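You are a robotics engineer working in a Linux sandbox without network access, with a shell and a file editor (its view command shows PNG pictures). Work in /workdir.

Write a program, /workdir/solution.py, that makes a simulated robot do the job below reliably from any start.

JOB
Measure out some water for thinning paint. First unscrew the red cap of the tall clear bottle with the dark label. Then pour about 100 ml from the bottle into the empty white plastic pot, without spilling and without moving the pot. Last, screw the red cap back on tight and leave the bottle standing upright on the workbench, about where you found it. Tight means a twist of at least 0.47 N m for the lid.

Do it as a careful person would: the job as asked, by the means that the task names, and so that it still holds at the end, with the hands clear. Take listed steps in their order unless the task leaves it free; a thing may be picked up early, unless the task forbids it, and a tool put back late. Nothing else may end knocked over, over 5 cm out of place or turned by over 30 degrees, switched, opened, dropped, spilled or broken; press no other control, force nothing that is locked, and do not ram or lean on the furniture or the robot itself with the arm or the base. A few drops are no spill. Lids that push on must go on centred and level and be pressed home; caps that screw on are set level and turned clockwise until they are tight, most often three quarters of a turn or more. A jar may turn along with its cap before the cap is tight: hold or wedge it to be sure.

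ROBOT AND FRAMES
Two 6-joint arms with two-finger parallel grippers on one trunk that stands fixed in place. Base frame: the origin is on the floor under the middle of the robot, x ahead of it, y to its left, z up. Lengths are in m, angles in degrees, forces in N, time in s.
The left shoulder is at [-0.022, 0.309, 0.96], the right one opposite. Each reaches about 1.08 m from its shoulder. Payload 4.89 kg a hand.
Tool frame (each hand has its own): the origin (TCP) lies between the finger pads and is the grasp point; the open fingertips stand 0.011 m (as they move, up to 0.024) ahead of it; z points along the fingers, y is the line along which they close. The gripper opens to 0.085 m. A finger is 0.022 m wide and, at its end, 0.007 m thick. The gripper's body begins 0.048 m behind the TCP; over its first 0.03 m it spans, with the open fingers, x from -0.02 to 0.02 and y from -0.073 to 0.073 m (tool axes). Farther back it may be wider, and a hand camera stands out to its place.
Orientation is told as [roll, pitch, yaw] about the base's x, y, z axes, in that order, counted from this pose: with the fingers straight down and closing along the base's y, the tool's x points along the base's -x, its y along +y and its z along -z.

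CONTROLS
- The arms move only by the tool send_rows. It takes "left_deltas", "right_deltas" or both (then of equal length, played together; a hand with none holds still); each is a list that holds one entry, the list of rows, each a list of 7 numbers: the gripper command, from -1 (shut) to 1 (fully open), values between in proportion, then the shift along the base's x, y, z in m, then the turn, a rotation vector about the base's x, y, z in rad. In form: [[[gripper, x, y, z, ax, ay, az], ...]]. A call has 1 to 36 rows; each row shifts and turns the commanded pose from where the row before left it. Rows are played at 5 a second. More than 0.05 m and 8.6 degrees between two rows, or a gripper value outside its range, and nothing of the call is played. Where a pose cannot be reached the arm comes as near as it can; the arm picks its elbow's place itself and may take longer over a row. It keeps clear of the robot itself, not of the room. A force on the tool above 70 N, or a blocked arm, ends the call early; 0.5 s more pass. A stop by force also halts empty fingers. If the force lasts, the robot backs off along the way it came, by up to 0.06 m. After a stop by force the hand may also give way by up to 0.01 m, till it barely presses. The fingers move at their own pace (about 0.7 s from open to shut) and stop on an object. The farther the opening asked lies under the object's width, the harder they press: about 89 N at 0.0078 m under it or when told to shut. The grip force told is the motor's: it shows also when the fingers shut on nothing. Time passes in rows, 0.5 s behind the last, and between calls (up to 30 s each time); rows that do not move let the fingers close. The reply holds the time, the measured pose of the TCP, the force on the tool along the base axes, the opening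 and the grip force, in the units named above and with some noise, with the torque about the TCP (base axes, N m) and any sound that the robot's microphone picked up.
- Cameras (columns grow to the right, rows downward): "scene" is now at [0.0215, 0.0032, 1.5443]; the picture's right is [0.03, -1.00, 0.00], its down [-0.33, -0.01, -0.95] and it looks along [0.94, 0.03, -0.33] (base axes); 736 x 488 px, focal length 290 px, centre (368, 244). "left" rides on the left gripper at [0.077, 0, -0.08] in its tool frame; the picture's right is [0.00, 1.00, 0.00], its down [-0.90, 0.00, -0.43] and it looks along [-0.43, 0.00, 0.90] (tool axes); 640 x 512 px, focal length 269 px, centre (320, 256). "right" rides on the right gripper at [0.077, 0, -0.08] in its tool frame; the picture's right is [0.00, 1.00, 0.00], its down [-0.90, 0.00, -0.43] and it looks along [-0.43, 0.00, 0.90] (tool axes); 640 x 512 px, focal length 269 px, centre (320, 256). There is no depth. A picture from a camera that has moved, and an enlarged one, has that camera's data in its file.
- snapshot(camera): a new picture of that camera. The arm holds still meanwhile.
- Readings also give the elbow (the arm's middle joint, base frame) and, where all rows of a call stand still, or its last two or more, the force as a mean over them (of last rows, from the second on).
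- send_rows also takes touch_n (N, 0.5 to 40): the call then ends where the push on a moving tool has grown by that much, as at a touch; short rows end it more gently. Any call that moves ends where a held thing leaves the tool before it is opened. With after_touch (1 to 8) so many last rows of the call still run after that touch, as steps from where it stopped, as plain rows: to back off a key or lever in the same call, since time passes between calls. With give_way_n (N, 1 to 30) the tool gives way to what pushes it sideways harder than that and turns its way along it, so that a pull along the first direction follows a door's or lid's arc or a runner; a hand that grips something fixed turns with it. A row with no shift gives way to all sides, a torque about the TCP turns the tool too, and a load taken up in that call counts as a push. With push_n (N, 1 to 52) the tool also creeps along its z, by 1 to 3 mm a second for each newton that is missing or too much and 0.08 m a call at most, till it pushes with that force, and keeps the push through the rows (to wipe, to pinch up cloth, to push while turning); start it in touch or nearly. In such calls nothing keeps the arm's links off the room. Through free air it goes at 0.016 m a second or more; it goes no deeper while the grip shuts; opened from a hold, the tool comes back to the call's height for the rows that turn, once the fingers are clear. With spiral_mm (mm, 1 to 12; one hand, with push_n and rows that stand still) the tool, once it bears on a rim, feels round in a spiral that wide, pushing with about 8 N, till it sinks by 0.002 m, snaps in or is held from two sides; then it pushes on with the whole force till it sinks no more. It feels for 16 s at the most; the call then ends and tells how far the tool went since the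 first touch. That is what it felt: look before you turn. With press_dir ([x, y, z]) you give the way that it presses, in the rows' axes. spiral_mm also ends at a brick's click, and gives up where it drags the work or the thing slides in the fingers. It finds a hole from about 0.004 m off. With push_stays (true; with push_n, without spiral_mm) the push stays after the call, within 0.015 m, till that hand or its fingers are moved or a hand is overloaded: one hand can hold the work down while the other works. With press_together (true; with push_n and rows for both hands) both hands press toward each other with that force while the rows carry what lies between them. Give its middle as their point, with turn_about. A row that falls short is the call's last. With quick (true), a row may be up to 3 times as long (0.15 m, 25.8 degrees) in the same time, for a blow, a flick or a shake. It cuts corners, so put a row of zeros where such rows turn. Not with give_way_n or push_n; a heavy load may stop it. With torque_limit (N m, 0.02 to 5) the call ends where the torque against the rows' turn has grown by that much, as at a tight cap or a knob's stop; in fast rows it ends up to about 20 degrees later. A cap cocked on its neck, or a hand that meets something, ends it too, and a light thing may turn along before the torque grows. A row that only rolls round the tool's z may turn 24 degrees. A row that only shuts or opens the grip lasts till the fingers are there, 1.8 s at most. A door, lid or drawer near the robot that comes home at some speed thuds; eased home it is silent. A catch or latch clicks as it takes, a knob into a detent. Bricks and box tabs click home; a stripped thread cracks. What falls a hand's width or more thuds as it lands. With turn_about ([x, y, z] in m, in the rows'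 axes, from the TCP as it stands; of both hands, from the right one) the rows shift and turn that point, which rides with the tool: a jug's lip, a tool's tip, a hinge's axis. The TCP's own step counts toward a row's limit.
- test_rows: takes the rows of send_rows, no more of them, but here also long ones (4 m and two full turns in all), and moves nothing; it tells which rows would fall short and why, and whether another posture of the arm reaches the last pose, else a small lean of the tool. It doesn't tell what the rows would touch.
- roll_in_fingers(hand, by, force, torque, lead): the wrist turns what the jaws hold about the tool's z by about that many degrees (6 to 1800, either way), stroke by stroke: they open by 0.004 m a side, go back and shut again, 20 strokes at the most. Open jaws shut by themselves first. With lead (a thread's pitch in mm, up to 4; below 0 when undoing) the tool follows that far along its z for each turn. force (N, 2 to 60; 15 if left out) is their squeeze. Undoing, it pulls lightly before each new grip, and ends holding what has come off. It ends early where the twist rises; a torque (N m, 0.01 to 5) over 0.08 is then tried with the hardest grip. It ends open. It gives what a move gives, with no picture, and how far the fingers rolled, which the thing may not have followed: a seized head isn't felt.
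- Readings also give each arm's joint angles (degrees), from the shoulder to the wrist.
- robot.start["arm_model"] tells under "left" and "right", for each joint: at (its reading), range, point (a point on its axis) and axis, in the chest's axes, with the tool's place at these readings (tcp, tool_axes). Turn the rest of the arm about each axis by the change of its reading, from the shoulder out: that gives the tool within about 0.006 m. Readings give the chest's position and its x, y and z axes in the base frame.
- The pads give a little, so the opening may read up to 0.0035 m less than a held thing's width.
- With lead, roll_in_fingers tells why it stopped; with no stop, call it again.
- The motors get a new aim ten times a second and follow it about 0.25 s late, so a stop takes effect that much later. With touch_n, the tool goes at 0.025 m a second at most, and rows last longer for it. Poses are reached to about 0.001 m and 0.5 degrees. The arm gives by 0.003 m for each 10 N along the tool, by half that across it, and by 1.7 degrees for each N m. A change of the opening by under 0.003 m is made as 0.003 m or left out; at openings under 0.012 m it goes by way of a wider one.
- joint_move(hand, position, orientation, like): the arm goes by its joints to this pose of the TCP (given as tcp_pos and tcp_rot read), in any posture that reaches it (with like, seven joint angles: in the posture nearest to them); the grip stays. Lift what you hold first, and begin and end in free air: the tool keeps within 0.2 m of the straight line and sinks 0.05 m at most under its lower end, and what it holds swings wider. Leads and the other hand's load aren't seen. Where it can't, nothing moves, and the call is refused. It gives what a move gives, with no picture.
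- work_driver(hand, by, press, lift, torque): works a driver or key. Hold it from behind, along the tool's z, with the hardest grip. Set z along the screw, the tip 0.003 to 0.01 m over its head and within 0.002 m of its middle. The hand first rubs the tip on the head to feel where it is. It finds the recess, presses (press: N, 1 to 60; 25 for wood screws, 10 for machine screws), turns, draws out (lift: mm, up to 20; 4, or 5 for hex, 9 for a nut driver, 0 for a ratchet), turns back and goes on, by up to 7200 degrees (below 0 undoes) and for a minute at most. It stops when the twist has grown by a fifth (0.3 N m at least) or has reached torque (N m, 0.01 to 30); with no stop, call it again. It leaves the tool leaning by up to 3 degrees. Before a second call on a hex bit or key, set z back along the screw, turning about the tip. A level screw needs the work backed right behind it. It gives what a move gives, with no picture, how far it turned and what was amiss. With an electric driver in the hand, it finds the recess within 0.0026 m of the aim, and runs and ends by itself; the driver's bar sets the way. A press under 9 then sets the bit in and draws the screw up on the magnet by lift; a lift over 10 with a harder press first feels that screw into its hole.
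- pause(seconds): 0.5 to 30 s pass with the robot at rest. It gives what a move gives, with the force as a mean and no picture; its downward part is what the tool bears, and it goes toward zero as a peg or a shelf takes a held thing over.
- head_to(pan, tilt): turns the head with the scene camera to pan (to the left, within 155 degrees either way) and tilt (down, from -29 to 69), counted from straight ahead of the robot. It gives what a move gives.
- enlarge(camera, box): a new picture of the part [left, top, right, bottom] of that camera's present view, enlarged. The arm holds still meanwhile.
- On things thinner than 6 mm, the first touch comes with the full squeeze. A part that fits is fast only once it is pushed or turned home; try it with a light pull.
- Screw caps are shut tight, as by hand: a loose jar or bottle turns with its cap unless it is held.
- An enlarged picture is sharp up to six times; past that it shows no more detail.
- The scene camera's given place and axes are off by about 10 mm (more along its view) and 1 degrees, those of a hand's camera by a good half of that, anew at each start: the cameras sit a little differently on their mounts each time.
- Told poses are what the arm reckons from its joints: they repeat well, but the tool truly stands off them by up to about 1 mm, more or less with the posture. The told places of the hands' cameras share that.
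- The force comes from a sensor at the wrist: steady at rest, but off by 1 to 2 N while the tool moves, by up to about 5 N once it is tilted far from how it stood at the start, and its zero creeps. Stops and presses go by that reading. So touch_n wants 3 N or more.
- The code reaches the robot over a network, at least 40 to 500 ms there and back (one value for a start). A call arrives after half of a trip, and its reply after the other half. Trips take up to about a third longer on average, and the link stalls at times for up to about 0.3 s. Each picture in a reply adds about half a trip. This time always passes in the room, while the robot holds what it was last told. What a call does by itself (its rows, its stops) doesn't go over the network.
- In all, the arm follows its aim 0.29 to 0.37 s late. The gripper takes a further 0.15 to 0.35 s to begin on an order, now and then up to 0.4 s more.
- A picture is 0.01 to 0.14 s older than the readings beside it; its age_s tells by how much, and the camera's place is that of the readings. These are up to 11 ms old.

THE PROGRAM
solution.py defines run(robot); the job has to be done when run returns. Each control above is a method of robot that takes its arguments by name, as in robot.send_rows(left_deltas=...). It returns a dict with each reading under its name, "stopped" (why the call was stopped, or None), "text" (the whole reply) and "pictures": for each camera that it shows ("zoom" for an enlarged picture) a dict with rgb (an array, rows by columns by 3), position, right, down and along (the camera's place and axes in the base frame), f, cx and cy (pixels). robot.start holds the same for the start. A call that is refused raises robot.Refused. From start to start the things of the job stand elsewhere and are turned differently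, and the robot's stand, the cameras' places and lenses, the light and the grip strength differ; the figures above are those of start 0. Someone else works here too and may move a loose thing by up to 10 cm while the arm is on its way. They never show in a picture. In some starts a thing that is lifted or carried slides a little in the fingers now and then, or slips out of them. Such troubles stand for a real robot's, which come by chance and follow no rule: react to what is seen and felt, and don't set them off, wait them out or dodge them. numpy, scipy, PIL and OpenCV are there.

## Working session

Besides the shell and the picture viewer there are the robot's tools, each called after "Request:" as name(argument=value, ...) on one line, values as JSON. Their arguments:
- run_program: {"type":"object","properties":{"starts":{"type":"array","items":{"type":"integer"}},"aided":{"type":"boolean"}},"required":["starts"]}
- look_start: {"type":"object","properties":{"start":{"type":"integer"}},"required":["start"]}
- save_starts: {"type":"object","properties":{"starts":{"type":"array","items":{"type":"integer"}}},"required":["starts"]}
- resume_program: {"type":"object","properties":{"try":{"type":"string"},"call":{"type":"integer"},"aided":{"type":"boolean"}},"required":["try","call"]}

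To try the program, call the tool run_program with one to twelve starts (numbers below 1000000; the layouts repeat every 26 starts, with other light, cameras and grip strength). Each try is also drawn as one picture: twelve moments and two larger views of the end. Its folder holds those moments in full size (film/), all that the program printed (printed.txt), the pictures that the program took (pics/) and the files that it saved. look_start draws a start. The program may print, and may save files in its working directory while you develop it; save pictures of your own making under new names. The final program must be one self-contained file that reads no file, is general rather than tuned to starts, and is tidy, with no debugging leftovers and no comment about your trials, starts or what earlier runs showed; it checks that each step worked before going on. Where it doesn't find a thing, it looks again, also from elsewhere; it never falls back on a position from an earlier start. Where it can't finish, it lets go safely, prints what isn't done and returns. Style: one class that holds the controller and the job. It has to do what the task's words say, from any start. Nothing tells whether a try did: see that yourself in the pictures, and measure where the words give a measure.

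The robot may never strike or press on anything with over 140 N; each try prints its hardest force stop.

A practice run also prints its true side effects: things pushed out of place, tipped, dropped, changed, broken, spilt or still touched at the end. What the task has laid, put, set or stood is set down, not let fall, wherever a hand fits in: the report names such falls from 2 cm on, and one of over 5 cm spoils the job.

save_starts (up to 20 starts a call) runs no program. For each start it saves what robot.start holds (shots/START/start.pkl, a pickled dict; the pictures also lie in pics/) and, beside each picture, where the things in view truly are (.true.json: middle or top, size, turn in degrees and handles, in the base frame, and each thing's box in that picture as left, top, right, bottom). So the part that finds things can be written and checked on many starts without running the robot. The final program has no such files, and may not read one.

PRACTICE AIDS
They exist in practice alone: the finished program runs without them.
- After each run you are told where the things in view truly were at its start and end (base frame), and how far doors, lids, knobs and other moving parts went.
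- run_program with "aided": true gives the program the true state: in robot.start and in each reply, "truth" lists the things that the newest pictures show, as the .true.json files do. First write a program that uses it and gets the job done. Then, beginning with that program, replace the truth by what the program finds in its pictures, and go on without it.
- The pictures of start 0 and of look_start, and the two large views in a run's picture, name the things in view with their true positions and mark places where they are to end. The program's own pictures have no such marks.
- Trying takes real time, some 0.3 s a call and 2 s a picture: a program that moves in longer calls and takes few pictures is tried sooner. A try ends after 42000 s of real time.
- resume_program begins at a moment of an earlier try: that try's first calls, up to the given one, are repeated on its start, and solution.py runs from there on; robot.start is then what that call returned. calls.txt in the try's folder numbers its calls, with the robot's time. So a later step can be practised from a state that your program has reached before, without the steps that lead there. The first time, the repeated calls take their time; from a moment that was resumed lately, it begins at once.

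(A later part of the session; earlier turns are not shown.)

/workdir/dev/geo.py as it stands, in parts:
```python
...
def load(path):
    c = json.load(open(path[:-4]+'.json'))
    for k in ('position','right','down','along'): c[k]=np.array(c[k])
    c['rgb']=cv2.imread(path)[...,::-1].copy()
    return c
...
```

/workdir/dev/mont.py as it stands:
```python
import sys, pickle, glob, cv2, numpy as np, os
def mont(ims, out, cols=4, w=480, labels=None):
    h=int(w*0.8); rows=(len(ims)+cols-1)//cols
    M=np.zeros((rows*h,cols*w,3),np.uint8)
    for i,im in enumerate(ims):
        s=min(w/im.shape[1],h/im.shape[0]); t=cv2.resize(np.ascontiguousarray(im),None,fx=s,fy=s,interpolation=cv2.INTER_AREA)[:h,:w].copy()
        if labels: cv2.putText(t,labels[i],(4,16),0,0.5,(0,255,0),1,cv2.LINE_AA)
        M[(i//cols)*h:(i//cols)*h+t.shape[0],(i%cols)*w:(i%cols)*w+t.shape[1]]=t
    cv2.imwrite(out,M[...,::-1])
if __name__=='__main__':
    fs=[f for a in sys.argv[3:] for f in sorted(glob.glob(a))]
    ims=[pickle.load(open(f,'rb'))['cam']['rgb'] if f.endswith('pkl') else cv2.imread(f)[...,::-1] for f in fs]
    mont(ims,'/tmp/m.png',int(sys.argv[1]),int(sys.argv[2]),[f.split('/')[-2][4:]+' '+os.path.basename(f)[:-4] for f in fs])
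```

```bash
cd /workdir/runs; grep -H -E "SLIPPED|WEIGHT|SPOT|^AZ|stopped|thud" 00[67]_*/printed.txt | cut -c1-200; ls 007_start3
```

```text
006_start0/printed.txt:SPOT [ 0.867 -0.117] -5 10
006_start0/printed.txt:AZ -25
006_start0/printed.txt:WEIGHT 6.05
006_start0/printed.txt:roll_in_fingers stopped: it has come off its thread and is still held
006_start0/printed.txt: 107.2   154 roll_ unscrew  dei@l [-6, 1, 1] t0 y-155 w0.0705 g35 F[-1.5, -1.3, -11.5] | lid@r [-1, 0, 12] t0 y-163 w0.034 g89 F[-0.5, -0.8, -0.1] | mix [0.867, 0.143, 0.953] t0
006_start0/printed.txt:send_rows stopped: stopped in row 10 (right hand): the force on the tool changed by as much as was asked; the commanded pose now lies on the row's line, as far along as the tool
006_start0/printed.txt: 146.6   231 send_ capon    dei@l [-11, 0, 1] t2 y-155 w0.0705 g35 F[-1.4, -1.4, -12.2] | lid@r [-1, 0, 8] t0 y116 w0.0335 g52 F[0.3, -0.7, 0.1] | mix [0.867, 0.143, 0.953] t0 y
006_start0/printed.txt:roll_in_fingers stopped: the grip shut on nothing
006_start0/printed.txt: 175.2   276 roll_ screw    dei@l [-13, 0, 0] t2 y-155 w0.0705 g34 F[-1.07, -1.38, -13.84] | lid@r [-2, 4, 43] t44 y27 w0.0 g78 F[-0.84, -1.05, 1.6] | mix [0.867, 0.143, 0.953] 
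006_start1/printed.txt:AZ -20
006_start1/printed.txt:WEIGHT 5.54
006_start1/printed.txt:roll_in_fingers stopped: it has come off its thread and is still held
006_start1/printed.txt:  73.5   111 roll_ unscrew  dei@l [-6, 0, 4] t0 y46 w0.072 g43 F[0.7, -0.7, -6.4] | lid@r [0, 0, 13] t0 y43 w0.0339 g71 F[0.7, -0.1, -0.2] | mix [0.933, 0.186, 0.953] t0 y-164 [
006_start1/printed.txt:send_rows stopped: stopped in row 14 (right hand): the force on the tool changed by as much as was asked; the commanded pose now lies on the row's line, as far along as the tool
006_start1/printed.txt: 112.2   185 send_ capon    dei@l [-6, -1, 4] t0 y46 w0.072 g43 F[0.7, -0.5, -7.3] | lid@r [-1, 0, 14] t0 y-41 w0.0339 g70 F[0.1, 0.5, 1.1] | mix [0.933, 0.186, 0.953] t0 y-164 
006_start1/printed.txt:roll_in_fingers stopped: the twist at the wrist rose to the torque asked for
006_start1/printed.txt: 141.5   230 roll_ screw    dei@l [-6, -1, 2] t1 y38 w0.0723 g44 F[0.87, -0.56, -6.58] | lid@r [-1, 1, 15] t1 y46 w0.0507 g0 F[-0.08, 0.38, 0.29] | mix [0.933, 0.186, 0.953] t0 
007_start10/printed.txt:AZ 0
007_start10/printed.txt:WEIGHT 6.01
007_start10/printed.txt:roll_in_fingers stopped: it has come off its thread and is still held
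007_start10/printed.txt:  79.5   102 roll_ unscrew  dei@l [-7, 0, 1] t0 y102 w0.0721 g42 F[1.8, 1.2, -2.6] | lid@r [0, 0, 13] t1 y96 w0.034 g77 F[0.1, 0.0, -0.6] | mix [0.832, 0.221, 0.953] t0 y133 ['
007_start10/printed.txt:send_rows stopped: stopped in row 10 (right hand): the force on the tool changed by as much as was asked; the commanded pose now lies on the row's line, as far along as the too
007_start10/printed.txt: 114.7   182 send_ capon    dei@l [-11, 0, 0] t1 y109 w0.0712 g36 F[1.8, 1.4, -2.7] | lid@r [0, 0, 13] t1 y13 w0.034 g48 F[-0.2, 0.0, 0.5] | mix [0.832, 0.221, 0.953] t0 y133 [
007_start10/printed.txt:roll_in_fingers stopped: the twist at the wrist rose to the torque asked for
007_start10/printed.txt: 173.7   302 roll_ screw    dei@l [-12, -1, -3] t1 y114 w0.07 g30 F[1.82, 1.01, -3.13] | lid@r [-2, 0, 13] t1 y-77 w0.0508 g0 F[0.16, 0.31, 0.12] | mix [0.832, 0.221, 0.953] t0
007_start11/printed.txt:AZ -25
007_start11/printed.txt:WEIGHT 5.26
007_start11/printed.txt:roll_in_fingers stopped: it has come off its thread and is still held
007_start11/printed.txt:  79.7   101 roll_ unscrew  dei@l [-5, 0, 3] t0 y46 w0.072 g47 F[0.8, -3.1, -6.9] | lid@r [0, 0, 13] t0 y43 w0.034 g82 F[-0.1, -0.3, -0.4] | mix [0.93, 0.243, 0.953] t0 y145 ['
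007_start11/printed.txt:send_rows stopped: stopped in row 8 (right hand): the force on the tool changed by as much as was asked; the commanded pose now lies on the row's line, as far along as the tool
007_start11/printed.txt: 116.3   185 send_ capon    dei@l [-6, 0, 2] t0 y46 w0.072 g47 F[0.5, -3.2, -7.7] | lid@r [0, 0, 13] t0 y-40 w0.034 g53 F[-0.2, 0.0, 0.8] | mix [0.93, 0.243, 0.953] t0 y145 ["s
007_start11/printed.txt:roll_in_fingers stopped: the twist at the wrist rose to the torque asked for
007_start11/printed.txt: 175.7   304 roll_ screw    dei@l [-6, 0, 0] t1 y42 w0.0724 g49 F[0.6, -3.73, -6.81] | lid@r [1, 0, 23] t1 y-174 w0.05 g0 F[-0.07, 0.05, -0.37] | mix [0.93, 0.243, 0.953] t0 y1
007_start12/printed.txt:SPOT [ 0.896 -0.096] 0 10
007_start12/printed.txt:AZ -25
007_start12/printed.txt:WEIGHT 5.08
007_start12/printed.txt:roll_in_fingers stopped: it has come off its thread and is still held
007_start12/printed.txt: 103.4   124 roll_ unscrew  dei@l [-4, 0, 3] t0 y92 w0.0722 g39 F[1.8, -3.5, -6.9] | lid@r [-1, 0, 13] t0 y88 w0.0344 g82 F[-0.2, 0.6, -0.2] | mix [0.896, 0.164, 0.953] t0 y73 
007_start12/printed.txt:send_rows stopped: stopped in row 14 (right hand): the force on the tool changed by as much as was asked; the commanded pose now lies on the row's line, as far along as the too
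007_start12/printed.txt: 138.0   203 send_ capon    dei@l [-26, 1, 0] t4 y86 w0.0707 g30 F[1.3, -3.6, -6.7] | lid@r [0, 0, 12] t0 y6 w0.0344 g43 F[-0.2, 0.0, 0.0] | mix [0.896, 0.164, 0.953] t0 y73 ["
007_start12/printed.txt:roll_in_fingers stopped: the grip shut on nothing
007_start12/printed.txt: 161.7   253 roll_ screw    dei@l [-26, 1, 0] t5 y86 w0.0707 g31 F[0.94, -3.09, -8.32] | mix [0.896, 0.164, 0.953] t0 y73 ['heard: thud', 'fingers rolled: 220.0', 'strokes: 2',
007_start13/printed.txt:SPOT [ 0.753 -0.091] -5 15
007_start13/printed.txt:AZ -25
007_start13/printed.txt:WEIGHT 5.38
007_start13/printed.txt:roll_in_fingers stopped: it has come off its thread and is still held
007_start13/printed.txt:  99.5   124 roll_ unscrew  dei@l [-5, 0, 2] t0 y-114 w0.0725 g37 F[-0.2, -0.7, -6.3] | lid@r [0, 0, 14] t1 y-119 w0.0343 g72 F[0.0, -0.6, 0.0] | mix [0.753, 0.169, 0.953] t0 y
007_start13/printed.txt:send_rows stopped: stopped in row 14 (right hand): the force on the tool changed by as much as was asked; the commanded pose now lies on the row's line, as far along as the too
007_start13/printed.txt: 131.0   192 send_ capon    dei@l [-5, -1, 2] t1 y-114 w0.0725 g37 F[-0.6, -0.8, -6.7] | lid@r [1, 0, 13] t1 y158 w0.0343 g44 F[-0.2, 0.0, 1.4] | mix [0.753, 0.169, 0.953] t0 y
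007_start13/printed.txt:roll_in_fingers stopped: the twist at the wrist rose to the torque asked for
007_start13/printed.txt: 160.4   247 roll_ screw    dei@l [-5, 0, 0] t1 y-124 w0.0708 g27 F[-0.15, 0.4, -6.38] | lid@r [0, 1, 15] t1 y-116 w0.0512 g0 F[-0.5, -0.71, 0.46] | mix [0.753, 0.169, 0.953] t
007_start15/printed.txt:AZ -20
007_start15/printed.txt:WEIGHT 5.88
007_start15/printed.txt:roll_in_fingers stopped: it has come off its thread and is still held
007_start15/printed.txt:  75.2    95 roll_ unscrew  dei@l [-5, 0, 3] t0 y-154 w0.0713 g31 F[-1.5, 1.2, -7.1] | lid@r [0, -1, 12] t0 y-160 w0.034 g86 F[0.4, 0.0, 0.6] | mix [0.905, 0.174, 0.953] t0 y2 
007_start15/printed.txt:send_rows stopped: stopped in row 9 (right hand): the force on the tool changed by as much as was asked; the commanded pose now lies on the row's line, as far along as the tool
007_start15/printed.txt: 110.1   169 send_ capon    dei@l [-5, 0, 4] t0 y-153 w0.0713 g31 F[-1.4, 1.1, -8.3] | lid@r [0, 1, 12] t0 y118 w0.034 g46 F[0.3, -0.2, 0.5] | mix [0.905, 0.174, 0.953] t0 y2 [
007_start15/printed.txt:roll_in_fingers stopped: the twist at the wrist rose to the torque asked for
007_start15/printed.txt: 168.9   304 roll_ screw    dei@l [-5, 0, 2] t1 y-156 w0.0707 g31 F[-1.69, 1.31, -7.35] | lid@r [-1, 1, 13] t1 y21 w0.05 g0 F[0.68, -0.31, 0.57] | mix [0.905, 0.174, 0.953] t0 
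007_start3/printed.txt:SPOT [ 0.844 -0.227] -15 5
007_start3/printed.txt:AZ -35
007_start3/printed.txt:WEIGHT 5.39
007_start3/printed.txt:roll_in_fingers stopped: it has come off its thread and is still held
007_start3/printed.txt: 123.2   153 roll_ unscrew  dei@l [-6, 1, -1] t0 y-5 w0.0704 g36 F[1.0, -2.7, -5.2] | lid@r [-1, 0, 14] t0 y-8 w0.034 g87 F[0.3, 0.2, -0.1] | mix [0.844, 0.033, 0.953] t0 y-20 [
007_start3/printed.txt:send_rows stopped: stopped in row 12 (right hand): the force on the tool changed by as much as was asked; the commanded pose now lies on the row's line, as far along as the tool
007_start3/printed.txt: 166.6   248 send_ capon    dei@l [-16, 0, -2] t3 y-5 w0.0704 g36 F[-0.1, -3.1, -7.3] | lid@r [-1, 0, 15] t1 y-91 w0.034 g54 F[-0.1, 0.5, 1.1] | mix [0.844, 0.033, 0.953] t0 y-2
007_start3/printed.txt:roll_in_fingers stopped: the twist at the wrist rose to the torque asked for
007_start3/printed.txt: 225.6   369 roll_ screw    dei@l [-16, 0, -4] t1 y-6 w0.0704 g35 F[0.87, -3.06, -6.01] | lid@r [-1, 0, 16] t1 y171 w0.05 g0 F[0.13, 0.52, 0.35] | mix [0.844, 0.033, 0.953] t0 y
007_start4/printed.txt:AZ -15
007_start4/printed.txt:WEIGHT 5.37
007_start4/printed.txt:roll_in_fingers stopped: it has come off its thread and is still held
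007_start4/printed.txt:  79.4   108 roll_ unscrew  dei@l [-4, 0, 4] t0 y-157 w0.0713 g35 F[-1.5, 2.5, -6.5] | lid@r [0, 0, 13] t1 y-162 w0.034 g66 F[-0.1, -0.4, -0.5] | mix [0.932, 0.177, 0.953] t0 y1
007_start4/printed.txt:send_rows stopped: stopped in row 8 (right hand): the force on the tool changed by as much as was asked; the commanded pose now lies on the row's line, as far along as the tool 
007_start4/printed.txt: 115.2   190 send_ capon    dei@l [-4, 0, 4] t0 y-157 w0.0713 g36 F[-1.9, 2.6, -6.5] | lid@r [-1, 0, 13] t0 y116 w0.034 g41 F[-0.4, -0.6, 0.4] | mix [0.932, 0.177, 0.953] t0 y19
007_start4/printed.txt:send_rows stopped: stopped in row 5 (right hand): it sank and bears again, or is held from two sides; the commanded pose is now the measured one
007_start4/printed.txt: 130.0   225 send_ spiral   dei@l [-4, 0, 4] t1 y-156 w0.0707 g34 F[-1.29, 2.28, -13.9] | lid@r [0, 1, 13] t1 y116 w0.0337 g40 F[-0.87, -0.48, 7.36] | mix [0.932, 0.177, 0.953] 
007_start4/printed.txt:stopped in row 5 (right hand): it sank and bears again, or is held from two sides; the commanded pose is now the measured one
007_start4/printed.txt:roll_in_fingers stopped: the twist at the wrist rose to the torque asked for
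007_start4/printed.txt: 158.6   287 roll_ screw    dei@l [-3, 0, 4] t1 y-156 w0.0707 g34 F[-1.88, 2.2, -6.6] | lid@r [0, 1, 13] t1 y-155 w0.0508 g0 F[-0.02, -0.13, 0.56] | mix [0.932, 0.177, 0.953] t0
007_start5/printed.txt:AZ -25
007_start5/printed.txt:WEIGHT 7.27
007_start5/printed.txt:roll_in_fingers stopped: it has come off its thread and is still held
007_start5/printed.txt:  72.9    95 roll_ unscrew  dei@l [-9, 0, -1] t0 y-43 w0.0717 g45 F[-0.5, -2.1, -2.4] | lid@r [-1, 1, 12] t0 y-52 w0.0345 g88 F[0.2, -0.3, -0.5] | mix [0.884, 0.211, 0.953] t0 y
007_start5/printed.txt:send_rows stopped: stopped in row 10 (right hand): the force on the tool changed by as much as was asked; the commanded pose now lies on the row's line, as far along as the tool
007_start5/printed.txt: 106.2   170 send_ capon    dei@l [-9, 0, -2] t1 y-36 w0.0699 g34 F[-0.7, -1.7, -3.3] | lid@r [0, 0, 12] t1 y-138 w0.0339 g53 F[-0.5, 0.2, 0.1] | mix [0.884, 0.211, 0.953] t0 y1
007_start5/printed.txt:roll_in_fingers stopped: the twist at the wrist rose to the torque asked for
007_start5/printed.txt: 163.9   295 roll_ screw    dei@l [-10, 0, -4] t1 y-36 w0.0699 g35 F[-0.07, -1.48, -2.94] | lid@r [0, 0, 12] t1 y158 w0.0507 g0 F[-0.16, 0.02, -0.1] | mix [0.884, 0.211, 0.953] 
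007_start6/printed.txt:SPOT [ 0.915 -0.14 ] -5 10
007_start6/printed.txt:AZ -25
007_start6/printed.txt:WEIGHT 6.01
007_start6/printed.txt:roll_in_fingers stopped: it has come off its thread and is still held
007_start6/printed.txt: 115.6   160 roll_ unscrew  dei@l [-5, -2, 2] t0 y-94 w0.0707 g33 F[0.1, 0.0, -5.5] | lid@r [0, 0, 11] t1 y-109 w0.034 g88 F[-0.2, 0.2, 0.9] | mix [0.975, 0.06, 0.953] t0 y-123 
007_start6/printed.txt:send_rows stopped: stopped in row 12 (right hand): the force on the tool changed by as much as was asked; the commanded pose now lies on the row's line, as far along as the tool
007_start6/printed.txt: 150.9   248 send_ capon    dei@l [-16, -2, 1] t3 y-94 w0.0705 g33 F[0.9, 1.1, -5.6] | lid@r [-1, 0, 7] t1 y168 w0.0335 g53 F[-0.8, 0.3, 0.9] | mix [0.975, 0.06, 0.953] t0 y-123
007_start6/printed.txt:roll_in_fingers stopped: the grip shut on nothing
007_start6/printed.txt: 188.8   326 roll_ screw    dei@l [-20, -1, 0] t3 y-95 w0.0705 g33 F[0.13, 0.93, -5.54] | lid@r [37, -28, 110] t151 y96 w0.0 g71 F[-0.26, 0.0, 0.75] | mix [0.975, 0.06, 0.953] t
007_start7/printed.txt:AZ -35
007_start7/printed.txt:WEIGHT 5.26
007_start7/printed.txt:roll_in_fingers stopped: it has come off its thread and is still held
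007_start7/printed.txt:  76.6    99 roll_ unscrew  dei@l [-6, 1, 2] t0 y-108 w0.0724 g40 F[1.8, -2.4, -5.8] | lid@r [0, 0, 13] t0 y-110 w0.0341 g68 F[-0.7, 0.1, -0.5] | mix [0.843, 0.223, 0.953] t0 y1
007_start7/printed.txt:send_rows stopped: stopped in row 9 (right hand): the force on the tool changed by as much as was asked; the commanded pose now lies on the row's line, as far along as the tool 
007_start7/printed.txt: 109.5   172 send_ capon    dei@l [-6, 1, 2] t0 y-108 w0.0724 g39 F[2.1, -2.4, -6.1] | lid@r [0, 0, 13] t1 y167 w0.0341 g36 F[-0.2, 0.9, 0.6] | mix [0.843, 0.223, 0.953] t0 y174
007_start7/printed.txt:send_rows stopped: stopped in row 5 (right hand): it sank and bears again, or is held from two sides; the commanded pose is now the measured one
007_start7/printed.txt: 117.3   190 send_ spiral   dei@l [-6, 1, 2] t1 y-108 w0.0724 g39 F[2.15, -1.94, -12.23] | lid@r [0, 0, 13] t1 y167 w0.0341 g36 F[-0.2, 0.02, 6.48] | mix [0.843, 0.223, 0.953] t
007_start7/printed.txt:stopped in row 5 (right hand): it sank and bears again, or is held from two sides; the commanded pose is now the measured one
007_start7/printed.txt:roll_in_fingers stopped: the twist at the wrist rose to the torque asked for
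007_start7/printed.txt: 146.9   247 roll_ screw    dei@l [-6, 1, 0] t1 y-120 w0.0716 g34 F[1.88, -2.41, -5.99] | lid@r [0, 0, 14] t1 y-110 w0.0501 g0 F[-0.11, 0.28, -0.11] | mix [0.843, 0.223, 0.953] 
007_start8/printed.txt:SPOT [0.831 0.008] -5 20
007_start8/printed.txt:AZ -20
007_start8/printed.txt:WEIGHT 5.46
007_start8/printed.txt:roll_in_fingers stopped: it has come off its thread and is still held
007_start8/printed.txt: 101.7   131 roll_ unscrew  dei@l [-5, 1, 1] t0 y-54 w0.0724 g32 F[-3.3, -0.6, -3.3] | lid@r [0, 0, 12] t0 y-60 w0.034 g65 F[1.3, -1.8, -0.4] | mix [0.831, 0.268, 0.953] t0 y-17
007_start8/printed.txt:send_rows stopped: stopped in row 9 (right hand): the force on the tool changed by as much as was asked; the commanded pose now lies on the row's line, as far along as the tool 
007_start8/printed.txt: 135.3   213 send_ capon    dei@l [-5, 1, 2] t0 y-54 w0.0724 g33 F[-2.9, -0.7, -4.6] | lid@r [0, 0, 13] t0 y-142 w0.034 g34 F[0.1, -2.1, 1.3] | mix [0.831, 0.268, 0.953] t0 y-17
007_start8/printed.txt:send_rows stopped: stopped in row 5 (right hand): it sank and bears again, or is held from two sides; the commanded pose is now the measured one
007_start8/printed.txt: 144.4   234 send_ spiral   dei@l [-5, 1, 2] t1 y-54 w0.0724 g33 F[-2.64, -0.55, -10.28] | lid@r [0, 0, 13] t1 y-142 w0.034 g34 F[0.07, -1.37, 6.56] | mix [0.831, 0.268, 0.953] 
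007_start8/printed.txt:stopped in row 5 (right hand): it sank and bears again, or is held from two sides; the commanded pose is now the measured one
007_start8/printed.txt:roll_in_fingers stopped: the twist at the wrist rose to the torque asked for
007_start8/printed.txt: 174.9   288 roll_ screw    dei@l [-6, 0, -1] t1 y-65 w0.0709 g22 F[-3.03, -1.08, -3.68] | lid@r [0, 1, 13] t1 y-58 w0.05 g0 F[0.46, -0.24, 0.11] | mix [0.831, 0.268, 0.953] t0 
007_start9/printed.txt:AZ -30
007_start9/printed.txt:WEIGHT 5.71
007_start9/printed.txt:roll_in_fingers stopped: it has come off its thread and is still held
007_start9/printed.txt:  73.0    93 roll_ unscrew  dei@l [-5, 0, 2] t0 y-11 w0.0715 g40 F[0.1, 0.0, -6.2] | lid@r [-1, 1, 13] t0 y-16 w0.0345 g72 F[0.0, 0.3, -0.6] | mix [0.808, 0.011, 0.953] t0 y-110
007_start9/printed.txt:send_rows stopped: stopped in row 14 (right hand): the force on the tool changed by as much as was asked; the commanded pose now lies on the row's line, as far along as the tool
007_start9/printed.txt: 101.9   152 send_ capon    dei@l [-5, 0, 2] t1 y-11 w0.0715 g40 F[0.4, -1.3, -7.7] | lid@r [0, 0, 12] t1 y-98 w0.0345 g46 F[0.0, 0.2, 0.1] | mix [0.808, 0.011, 0.953] t0 y-110 
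007_start9/printed.txt:roll_in_fingers stopped: the twist at the wrist rose to the torque asked for
007_start9/printed.txt: 131.1   204 roll_ screw    dei@l [-4, 0, -1] t0 y-6 w0.0704 g33 F[0.62, -0.08, -6.23] | lid@r [1, 0, 12] t0 y-4 w0.0513 g0 F[0.5, -0.03, 0.23] | mix [0.808, 0.011, 0.953] t0 y-
calls.txt
d01_survey.pkl
d02_surveyZ.pkl
d03_far.pkl
d04_farZ.pkl
d05_near.pkl
d06_nearZ.pkl
d07_held.pkl
d08_far.pkl
d09_farZ.pkl
d10_near.pkl
d11_nearZ.pkl
d12_held.pkl
d13_air.pkl
d14_capfar.pkl
d15_capfarZ.pkl
d16_air.pkl
d17_capnear.pkl
d18_capoff.pkl
d19_capoffZ.pkl
d20_off.pkl
d21_offZ.pkl
d22_caplift.pkl
d23_cappark.pkl
d24_open.pkl
d25_pot.pkl
d26_potZ.pkl
d27_pot.pkl
d28_potZ.pkl
d29_tilted.pkl
d30_back.pkl
d31_backZ.pkl
d32_neck.pkl
d33_neckZ.pkl
d34_capon.pkl
d35_caponZ.pkl
d36_screwed.pkl
d37_end.pkl
film
film.png
pics
printed.txt
solution.py
```

```bash
cd /workdir/runs; cut -c1-210 007_start12/printed.txt
```

```text
   2.3     1 send_ start    dei [1.04, -0.262, 1.031] t0 y109 | mix [0.896, 0.164, 0.953] t0 y73 
jmove left [0.55 0.22 1.2 ] [-14.9 -16.4   0.  116.3  10.  -40.1   0. ]
   5.7     3 joint start    dei [1.04, -0.262, 1.031] t0 y109 | mix [0.896, 0.164, 0.953] t0 y73 
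   6.9     4 head_ start    dei [1.04, -0.262, 1.031] t0 y109 | mix [0.896, 0.164, 0.953] t0 y73 
jmove right [ 0.55 -0.22  1.2 ] [-14.8 -16.3   0.  116.3  10.  -40.1  -0. ]
  12.0    10 joint start    dei [1.04, -0.262, 1.031] t0 y109 | mix [0.896, 0.164, 0.953] t0 y73 
  14.2    11 send_ approach dei [1.04, -0.262, 1.031] t0 y109 | lid [1.04, -0.262, 1.145] t0 y109 | mix [0.896, 0.164, 0.953] t0 y73 
  16.6    14 send_ approach dei [1.04, -0.262, 1.031] t0 y109 | lid [1.04, -0.262, 1.145] t0 y109 | mix [0.896, 0.164, 0.953] t0 y73 
  18.7    16 send_ approach dei [1.04, -0.262, 1.031] t0 y109 | lid [1.04, -0.262, 1.145] t0 y109 | mix [0.896, 0.164, 0.953] t0 y73 
  20.3    18 send_ grip     dei@r [-2, -1, 0] t0 y109 w0.0718 g33 F[1.79, 2.57, -4.27] | lid [1.041, -0.261, 1.146] t0 y109 | mix [0.896, 0.164, 0.953] t0 y73 
SPOT [ 0.896 -0.096] 0 10
  22.7    23 send_ lift     dei@r [-2, -1, 0] t0 y109 w0.0718 g33 F[2.7, 2.4, -9.6] | lid [1.042, -0.26, 1.171] t0 y109 | mix [0.896, 0.164, 0.953] t0 y73 
  23.9    24 pause lift     dei@r [-3, -1, 0] t0 y109 w0.0718 g34 F[2.62, 2.5, -9.49] | lid [1.042, -0.26, 1.171] t0 y109 | mix [0.896, 0.164, 0.953] t0 y73 
  26.4    27 send_ put      dei@r [-3, -1, 1] t1 y119 w0.0718 g32 F[3.1, 2.5, -9.2] | lid [0.897, -0.095, 1.167] t1 y119 | mix [0.896, 0.164, 0.953] t0 y73 
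  27.7    29 send_ put      dei@r [-3, -2, 0] t1 y119 w0.0718 g33 F[2.8, 2.7, -9.3] | lid [0.898, -0.094, 1.146] t1 y119 | mix [0.896, 0.164, 0.953] t0 y73 
  29.1    30 send_ put      dei@r [-5, -1, -1] t0 y120 w0.0851 g0 F[2.68, 2.57, -5.71] | lid [0.895, -0.094, 1.145] t0 y120 | mix [0.896, 0.164, 0.953] t0 y73 
  30.8    32 send_ put      dei [0.895, -0.094, 1.031] t0 y120 | lid [0.895, -0.094, 1.145] t0 y120 | mix [0.896, 0.164, 0.953] t0 y73 
  32.9    33 send_ put      dei [0.895, -0.094, 1.031] t0 y120 | lid [0.895, -0.094, 1.145] t0 y120 | mix [0.896, 0.164, 0.953] t0 y73 
jmove right [ 0.4  -0.55  1.3 ] [-42.5 -15.5   0.   79.4  63.9  90.  -42.5]
  36.4    35 joint put      dei [0.895, -0.094, 1.031] t0 y120 | mix [0.896, 0.164, 0.953] t0 y73 
AZ -25
  38.7    37 send_ approach dei [0.895, -0.094, 1.031] t0 y120 | lid [0.895, -0.094, 1.145] t0 y120 | mix [0.896, 0.164, 0.953] t0 y73 
  41.2    39 send_ approach dei [0.895, -0.094, 1.031] t0 y120 | lid [0.895, -0.094, 1.145] t0 y120 | mix [0.896, 0.164, 0.953] t0 y73 
  43.6    42 send_ approach dei [0.895, -0.094, 1.031] t0 y120 | lid [0.895, -0.094, 1.145] t0 y120 | mix [0.896, 0.164, 0.953] t0 y73 
  45.7    44 send_ grip     dei@l [-3, 1, 2] t0 y119 w0.0725 g40 F[1.41, -2.61, -1.78] | lid [0.896, -0.095, 1.146] t0 y119 | mix [0.896, 0.164, 0.953] t0 y73 
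  46.9    46 send_ weigh    dei@l [-3, 0, 2] t0 y118 w0.0725 g40 F[1.1, -3.6, -7.5] | lid [0.897, -0.095, 1.146] t0 y118 | mix [0.896, 0.164, 0.953] t0 y73 
  48.6    48 pause weigh    dei@l [-4, 1, 2] t0 y118 w0.0725 g40 F[1.41, -3.5, -7.06] | lid [0.897, -0.095, 1.147] t0 y118 | mix [0.896, 0.164, 0.953] t0 y73 
  50.3    50 send_ weigh    dei@l [-6, 0, 1] t0 y118 w0.0799 g0 F[1.55, -3.49, -4.07] | lid [0.896, -0.094, 1.145] t0 y118 | mix [0.896, 0.164, 0.953] t0 y73 
  51.9    51 pause weigh    dei@l [-6, 0, 1] t0 y118 w0.0799 g0 F[1.9, -3.4, -1.98] | lid [0.896, -0.094, 1.145] t0 y118 | mix [0.896, 0.164, 0.953] t0 y73 
  53.6    52 pause weigh    dei@l [-6, 0, 1] t0 y118 w0.0799 g0 F[1.92, -3.35, -1.98] | lid [0.896, -0.094, 1.145] t0 y118 | mix [0.896, 0.164, 0.953] t0 y73 
WEIGHT 5.08
  54.5    53 send_ weigh    dei@l [-6, 0, 2] t0 y118 w0.0799 g0 F[2.0, -3.5, -2.0] | lid [0.896, -0.094, 1.145] t0 y118 | mix [0.896, 0.164, 0.953] t0 y73 
  56.1    54 send_ weigh    dei@l [-4, 1, 3] t0 y118 w0.0725 g40 F[1.54, -2.9, -1.67] | lid [0.897, -0.095, 1.146] t0 y118 | mix [0.896, 0.164, 0.953] t0 y73 
  57.4    56 send_ lift     dei@l [-5, 1, 3] t0 y118 w0.0725 g39 F[1.9, -3.7, -7.2] | lid [0.899, -0.097, 1.174] t0 y118 | mix [0.896, 0.164, 0.953] t0 y73 
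  58.6    57 pause lift     dei@l [-5, 1, 4] t0 y118 w0.0725 g40 F[1.97, -3.64, -7.09] | lid [0.899, -0.097, 1.174] t0 y118 | mix [0.896, 0.164, 0.953] t0 y73 
  62.1    62 send_ carry    dei@l [-4, 0, 3] t0 y93 w0.0725 g40 F[1.7, -3.3, -7.2] | lid [0.571, -0.104, 1.174] t0 y93 | mix [0.896, 0.164, 0.953] t0 y73 
  66.1    67 send_ capgo    dei@l [-5, 1, 3] t0 y93 w0.0725 g40 F[1.3, -3.3, -6.5] | lid [0.571, -0.104, 1.174] t0 y93 | mix [0.896, 0.164, 0.953] t0 y73 
  69.2    73 send_ capgo    dei@l [-5, 1, 3] t0 y93 w0.0725 g40 F[1.2, -3.3, -6.6] | lid [0.571, -0.104, 1.174] t0 y93 | mix [0.896, 0.164, 0.953] t0 y73 
roll_in_fingers stopped: it has come off its thread and is still held
 103.4   124 roll_ unscrew  dei@l [-4, 0, 3] t0 y92 w0.0722 g39 F[1.8, -3.5, -6.9] | lid@r [-1, 0, 13] t0 y88 w0.0344 g82 F[-0.2, 0.6, -0.2] | mix [0.896, 0.164, 0.953] t0 y73 ['fingers rolled: -351.0', 'stroke
 106.2   132 send_ caplift  dei@l [-4, 0, 3] t0 y92 w0.0722 g39 F[1.7, -3.4, -6.9] | lid@r [-1, 0, 13] t0 y89 w0.0344 g43 F[0.1, 0.4, -0.3] | mix [0.896, 0.164, 0.953] t0 y73 
 108.6   137 send_ cappark  dei@l [-5, 0, 3] t0 y92 w0.0722 g39 F[1.8, -3.3, -6.6] | lid@r [0, -1, 13] t0 y89 w0.0344 g43 F[-0.2, 0.2, 0.1] | mix [0.896, 0.164, 0.953] t0 y73 
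 113.8   147 send_ topot    dei@l [-6, 1, 2] t1 y138 w0.071 g33 F[1.7, -3.8, -6.4] | lid@r [-1, 0, 13] t0 y89 w0.0344 g43 F[0.3, 0.1, 0.1] | mix [0.896, 0.164, 0.953] t0 y73 
 116.2   153 send_ topot    dei@l [-5, 1, 2] t1 y138 w0.071 g33 F[0.9, -4.0, -6.1] | lid@r [0, 0, 13] t0 y89 w0.0344 g43 F[-0.1, 0.2, 0.3] | mix [0.896, 0.164, 0.953] t0 y73 
 119.2   160 send_ tilt     dei@l [-5, 0, 2] t40 y145 w0.071 g33 F[1.2, -3.4, -6.4] | lid@r [-1, 0, 12] t0 y89 w0.0344 g43 F[0.3, 0.2, 0.2] | mix [0.896, 0.164, 0.953] t0 y73 
 122.0   166 send_ tilt     dei@l [-6, 0, 2] t1 y138 w0.071 g33 F[1.3, -3.7, -6.5] | lid@r [-1, 0, 12] t0 y89 w0.0344 g43 F[0.0, 0.2, 0.2] | mix [0.896, 0.164, 0.953] t0 y73 
 124.6   171 send_ back     dei@l [-12, 0, 1] t2 y135 w0.0707 g30 F[1.3, -3.9, -6.2] | lid@r [0, 0, 13] t0 y89 w0.0344 g43 F[-0.1, 0.2, 0.1] | mix [0.896, 0.164, 0.953] t0 y73 
 128.9   179 send_ back     dei@l [-26, 1, 0] t4 y86 w0.0707 g30 F[1.5, -3.0, -7.0] | lid@r [-1, 0, 12] t0 y89 w0.0344 g43 F[0.1, -0.1, 0.4] | mix [0.896, 0.164, 0.953] t0 y73 
 132.3   189 send_ back     dei@l [-26, 1, 0] t4 y86 w0.0707 g30 F[1.5, -2.9, -7.4] | lid@r [-1, 0, 13] t0 y6 w0.0344 g43 F[-0.5, 0.1, 0.1] | mix [0.896, 0.164, 0.953] t0 y73 
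 133.7   193 send_ capon    dei@l [-26, 1, 0] t4 y86 w0.0707 g30 F[1.4, -2.7, -7.0] | lid@r [-1, 0, 12] t0 y6 w0.0344 g43 F[0.3, 0.2, 0.2] | mix [0.896, 0.164, 0.953] t0 y73 
send_rows stopped: stopped in row 14 (right hand): the force on the tool changed by as much as was asked; the commanded pose now lies on the row's line, as far along as the tool got
 138.0   203 send_ capon    dei@l [-26, 1, 0] t4 y86 w0.0707 g30 F[1.3, -3.6, -6.7] | lid@r [0, 0, 12] t0 y6 w0.0344 g43 F[-0.2, 0.0, 0.0] | mix [0.896, 0.164, 0.953] t0 y73 ["stopped in row 14 (right hand): th
   seat [0.5704, -0.103, 1.1844] [ 0.5707 -0.1035  1.1957]
roll_in_fingers stopped: the grip shut on nothing
 161.7   253 roll_ screw    dei@l [-26, 1, 0] t5 y86 w0.0707 g31 F[0.94, -3.09, -8.32] | mix [0.896, 0.164, 0.953] t0 y73 ['heard: thud', 'fingers rolled: 220.0', 'strokes: 2', 'stopped: the grip shut on nothin
 163.3   257 send_ screw    dei@l [-27, 1, 0] t5 y86 w0.0707 g30 F[1.6, -3.2, -6.6] | mix [0.896, 0.164, 0.953] t0 y73 
 166.2   262 send_ screw    dei@l [-27, 1, 0] t5 y86 w0.0707 g31 F[1.7, -3.4, -6.8] | mix [0.896, 0.164, 0.953] t0 y73 
 169.8   269 send_ put      dei@l [-26, 1, -3] t0 y110 w0.0707 g31 F[-1.2, -3.3, 1.7] | mix [0.896, 0.164, 0.953] t0 y73 
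 171.2   271 send_ put      dei@l [-20, 0, -5] t0 y111 w0.0707 g30 F[-2.0, -1.0, 27.9] | mix [0.896, 0.164, 0.953] t0 y73 
 173.8   275 send_ put      dei@l [-21, 0, -6] t0 y111 w0.0851 g0 F[1.4, -3.6, -2.28] | mix [0.896, 0.164, 0.953] t0 y73 
 175.6   276 send_ put      dei [0.891, -0.092, 1.031] t0 y111 | mix [0.896, 0.164, 0.953] t0 y73 
```

```bash
cd /workdir/runs; for s in 006_start0 007_start3 007_start5 007_start6 007_start10; do echo == $s; python3 - <<E
import re
prev={}
for l in open('$s/printed.txt'):
    m=re.match(r'\s*([\d.]+)\s+\d+ (\S+)\s+(\S+)',l)
    if not m: continue
    for n,h,a,b,c,t in re.findall(r'(dei|lid)@(\w) \[(-?\d+), (-?\d+), (-?\d+)\] t(\d+)',l):
        v=(int(a),int(b),int(c)); k=n+h
        if k in prev and max(abs(x-y) for x,y in zip(v,prev[k]))>=3 and m[3] not in('weigh','screw'): print(m[1],m[2],m[3],k,prev[k],'->',v,'tilt',t)
        prev[k]=v
E
done; sed -n 8,16p 006_start0/printed.txt | cut -c1-130;  grep weigh 007_start5/printed.txt | cut -c1-100
```

```text
== 006_start0
24.5 send_ fetch deir (-3, 0, 1) -> (-26, 1, 1) tilt 0
30.0 send_ put deir (-26, 0, 2) -> (-14, 1, 1) tilt 0
112.2 send_ cappark lidr (-1, 0, 12) -> (-1, 0, 8) tilt 0
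117.4 send_ topot deil (-6, 1, 1) -> (-9, 0, 0) tilt 1
123.7 send_ tilt deil (-8, 0, 1) -> (-11, 0, 1) tilt 40
188.0 send_ put deil (-13, 1, 0) -> (-14, 0, -3) tilt 0
== 007_start3
154.6 send_ back deil (-6, 1, -2) -> (-16, 0, -1) tilt 3
== 007_start5
171.7 send_ put deil (-11, 0, -5) -> (-15, 0, -5) tilt 2
175.0 send_ put deil (-15, 0, -4) -> (-16, 0, -1) tilt 0
== 007_start6
126.2 send_ topot deil (-5, -1, 2) -> (-17, -1, 1) tilt 3
147.2 send_ capon lidr (-1, 0, 12) -> (0, 0, 6) tilt 1
202.4 send_ put deil (-21, -1, 0) -> (-21, -1, -4) tilt 0
== 007_start10
90.9 send_ topot deil (-7, 0, 1) -> (-11, 0, 0) tilt 1
  17.0    16 send_ approach dei [0.937, -0.409, 1.031] t0 y-141 | lid [0.937, -0.409, 1.145] t0 y-141 | mix [0.867, 0.143, 0.953] 
  19.6    19 send_ approach dei [0.937, -0.409, 1.031] t0 y-141 | lid [0.937, -0.409, 1.145] t0 y-141 | mix [0.867, 0.143, 0.953] 
  21.9    22 send_ grip     dei@r [-3, 0, 1] t0 y-141 w0.0707 g34 F[0.43, -2.62, 2.81] | lid [0.937, -0.409, 1.146] t0 y-141 | mix
SPOT [ 0.867 -0.117] -5 10
  24.5    27 send_ fetch    dei@r [-26, 1, 1] t0 y-140 w0.0725 g0 F[1.2, -3.5, 3.4] | lid [0.939, -0.409, 1.146] t0 y-140 | mix [0
  27.9    33 send_ put      dei@r [-26, 0, 2] t1 y-125 w0.0707 g34 F[2.7, -8.2, 14.0] | lid [0.868, -0.116, 1.146] t1 y-125 | mix 
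  30.0    37 send_ put      dei@r [-14, 1, 1] t0 y-125 w0.0707 g34 F[4.3, -12.0, 31.1] | lid [0.869, -0.118, 1.146] t0 y-125 | mix
  32.7    41 send_ put      dei@r [-15, 0, 0] t0 y-125 w0.0853 g0 F[0.42, -3.16, 3.68] | lid [0.869, -0.119, 1.145] t0 y-125 | mix
  34.5    42 send_ put      dei [0.869, -0.119, 1.031] t0 y-125 | lid [0.869, -0.119, 1.145] t0 y-125 | mix [0.867, 0.143, 0.953] 
  18.3    18 send_ weigh    dei@l [-4, 0, 1] t1 y-23 w0.072 g49 F[-1.2, -0.8, -2.0] | lid [0.888, -0
  19.9    21 pause weigh    dei@l [-4, 0, 1] t1 y-23 w0.072 g49 F[-0.92, -0.91, -2.43] | lid [0.888,
  21.7    23 send_ weigh    dei@l [-6, 0, 0] t0 y-23 w0.0804 g0 F[-1.19, -0.84, 2.15] | lid [0.886, 
  23.4    24 pause weigh    dei@l [-6, 0, 0] t0 y-23 w0.0804 g0 F[-0.98, -0.94, 4.82] | lid [0.886, 
  25.0    25 pause weigh    dei@l [-6, 0, 0] t0 y-23 w0.0804 g0 F[-0.96, -0.96, 4.84] | lid [0.886, 
  25.9    25 send_ weigh    dei@l [-6, 0, 0] t0 y-23 w0.0804 g0 F[-0.8, -1.1, 4.8] | lid [0.886, -0.
  27.9    27 send_ weigh    dei@l [-5, 0, 0] t0 y-23 w0.072 g49 F[-1.53, -0.55, 4.88] | lid [0.886, 
```

```bash
cd /workdir; python3 dev/mont.py 5 380 'runs/007_start12/d*{}.pkl' 'runs/007_start12/d0[1-5]*.pkl' 'runs/007_start12/d1[2-9]*.pkl' 'runs/007_start12/d2[0-9]*.pkl' 'runs/007_start12/d3[0-1]*.pkl'
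```

```text
(no output)
```

View /tmp/m.png

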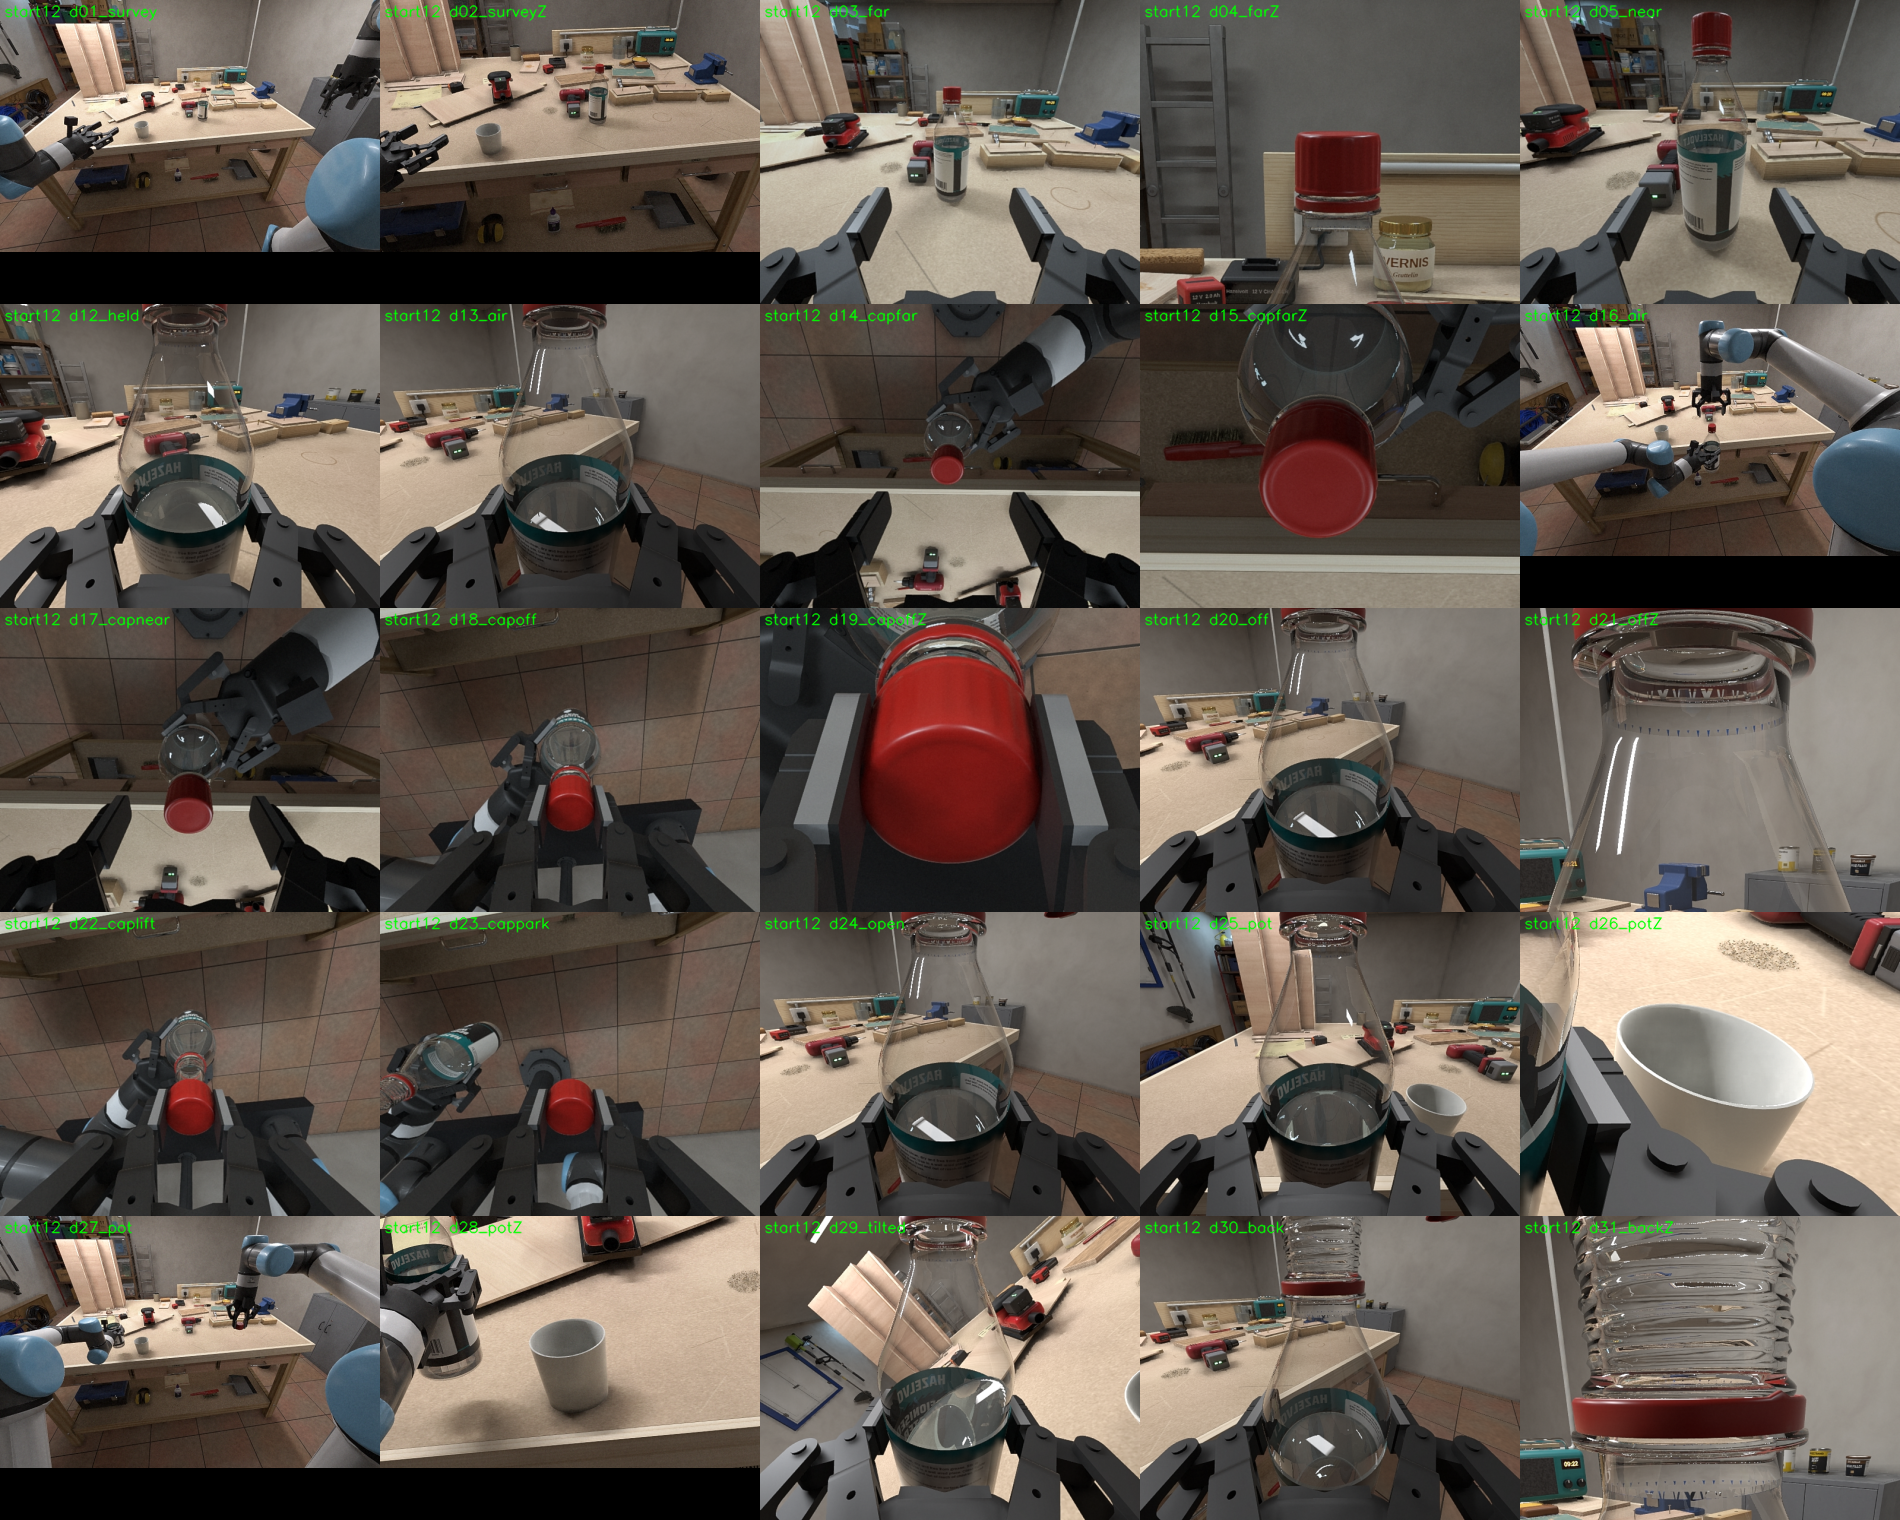

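```bash
cd /workdir; python3 - <<'E'
import pickle,glob,numpy as np
for d in sorted(glob.glob('runs/00[67]_*')):
    fs=sorted(glob.glob(d+'/d*.pkl')); L=lambda f:pickle.load(open(f,'rb'))['truth']
    a=L(fs[0]); n=L([f for f in fs if 'near.' in f][0]); e=L(fs[-1])
    print(d[5:], a['deionised water bottle']['centre'][:2], np.round(np.subtract(n['deionised water bottle']['centre'],a['deionised water bottle']['centre']),3)[:2], a['mixing pot']['centre'][:2], np.round(np.subtract(e['mixing pot']['centre'],a['mixing pot']['centre']),3)[:2])
E
python3 dev/mont.py 7 280 'runs/00[67]_*/d*_surveyZ.pkl' $(for d in runs/00[67]_*; do ls $d/d*_potZ.pkl | head -1; done)  $(for d in runs/00[67]_*; do ls $d/d*_potZ.pkl | tail -1; done) $(for d in runs/00[67]_*; do ls $d/d*_open.pkl | head -1; done)
```

```text
006_start0 [0.937, -0.409] [0. 0.] [0.867, 0.143] [0. 0.]
006_start1 [0.933, -0.053] [0. 0.] [0.933, 0.186] [0. 0.]
007_start10 [0.953, 0.064] [0. 0.] [0.832, 0.221] [0. 0.]
007_start11 [0.894, -0.08] [0. 0.] [0.93, 0.243] [0. 0.]
007_start12 [1.04, -0.262] [0. 0.] [0.896, 0.164] [0. 0.]
007_start13 [0.788, -0.359] [0. 0.] [0.753, 0.169] [0. 0.]
007_start15 [0.891, -0.056] [0. 0.] [0.905, 0.174] [0. 0.]
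007_start3 [0.862, -0.536] [0. 0.] [0.844, 0.033] [0. 0.]
007_start4 [0.986, 0.028] [0. 0.] [0.932, 0.177] [0. 0.]
007_start5 [0.886, -0.14] [0. 0.] [0.884, 0.211] [0. 0.]
007_start6 [0.915, -0.397] [0. 0.] [0.975, 0.06] [0. 0.]
007_start7 [0.832, -0.236] [0. 0.] [0.843, 0.223] [0. 0.]
007_start8 [0.788, -0.365] [0. 0.] [0.831, 0.268] [0. 0.]
007_start9 [0.743, -0.192] [0. 0.] [0.808, 0.011] [0. 0.]
```

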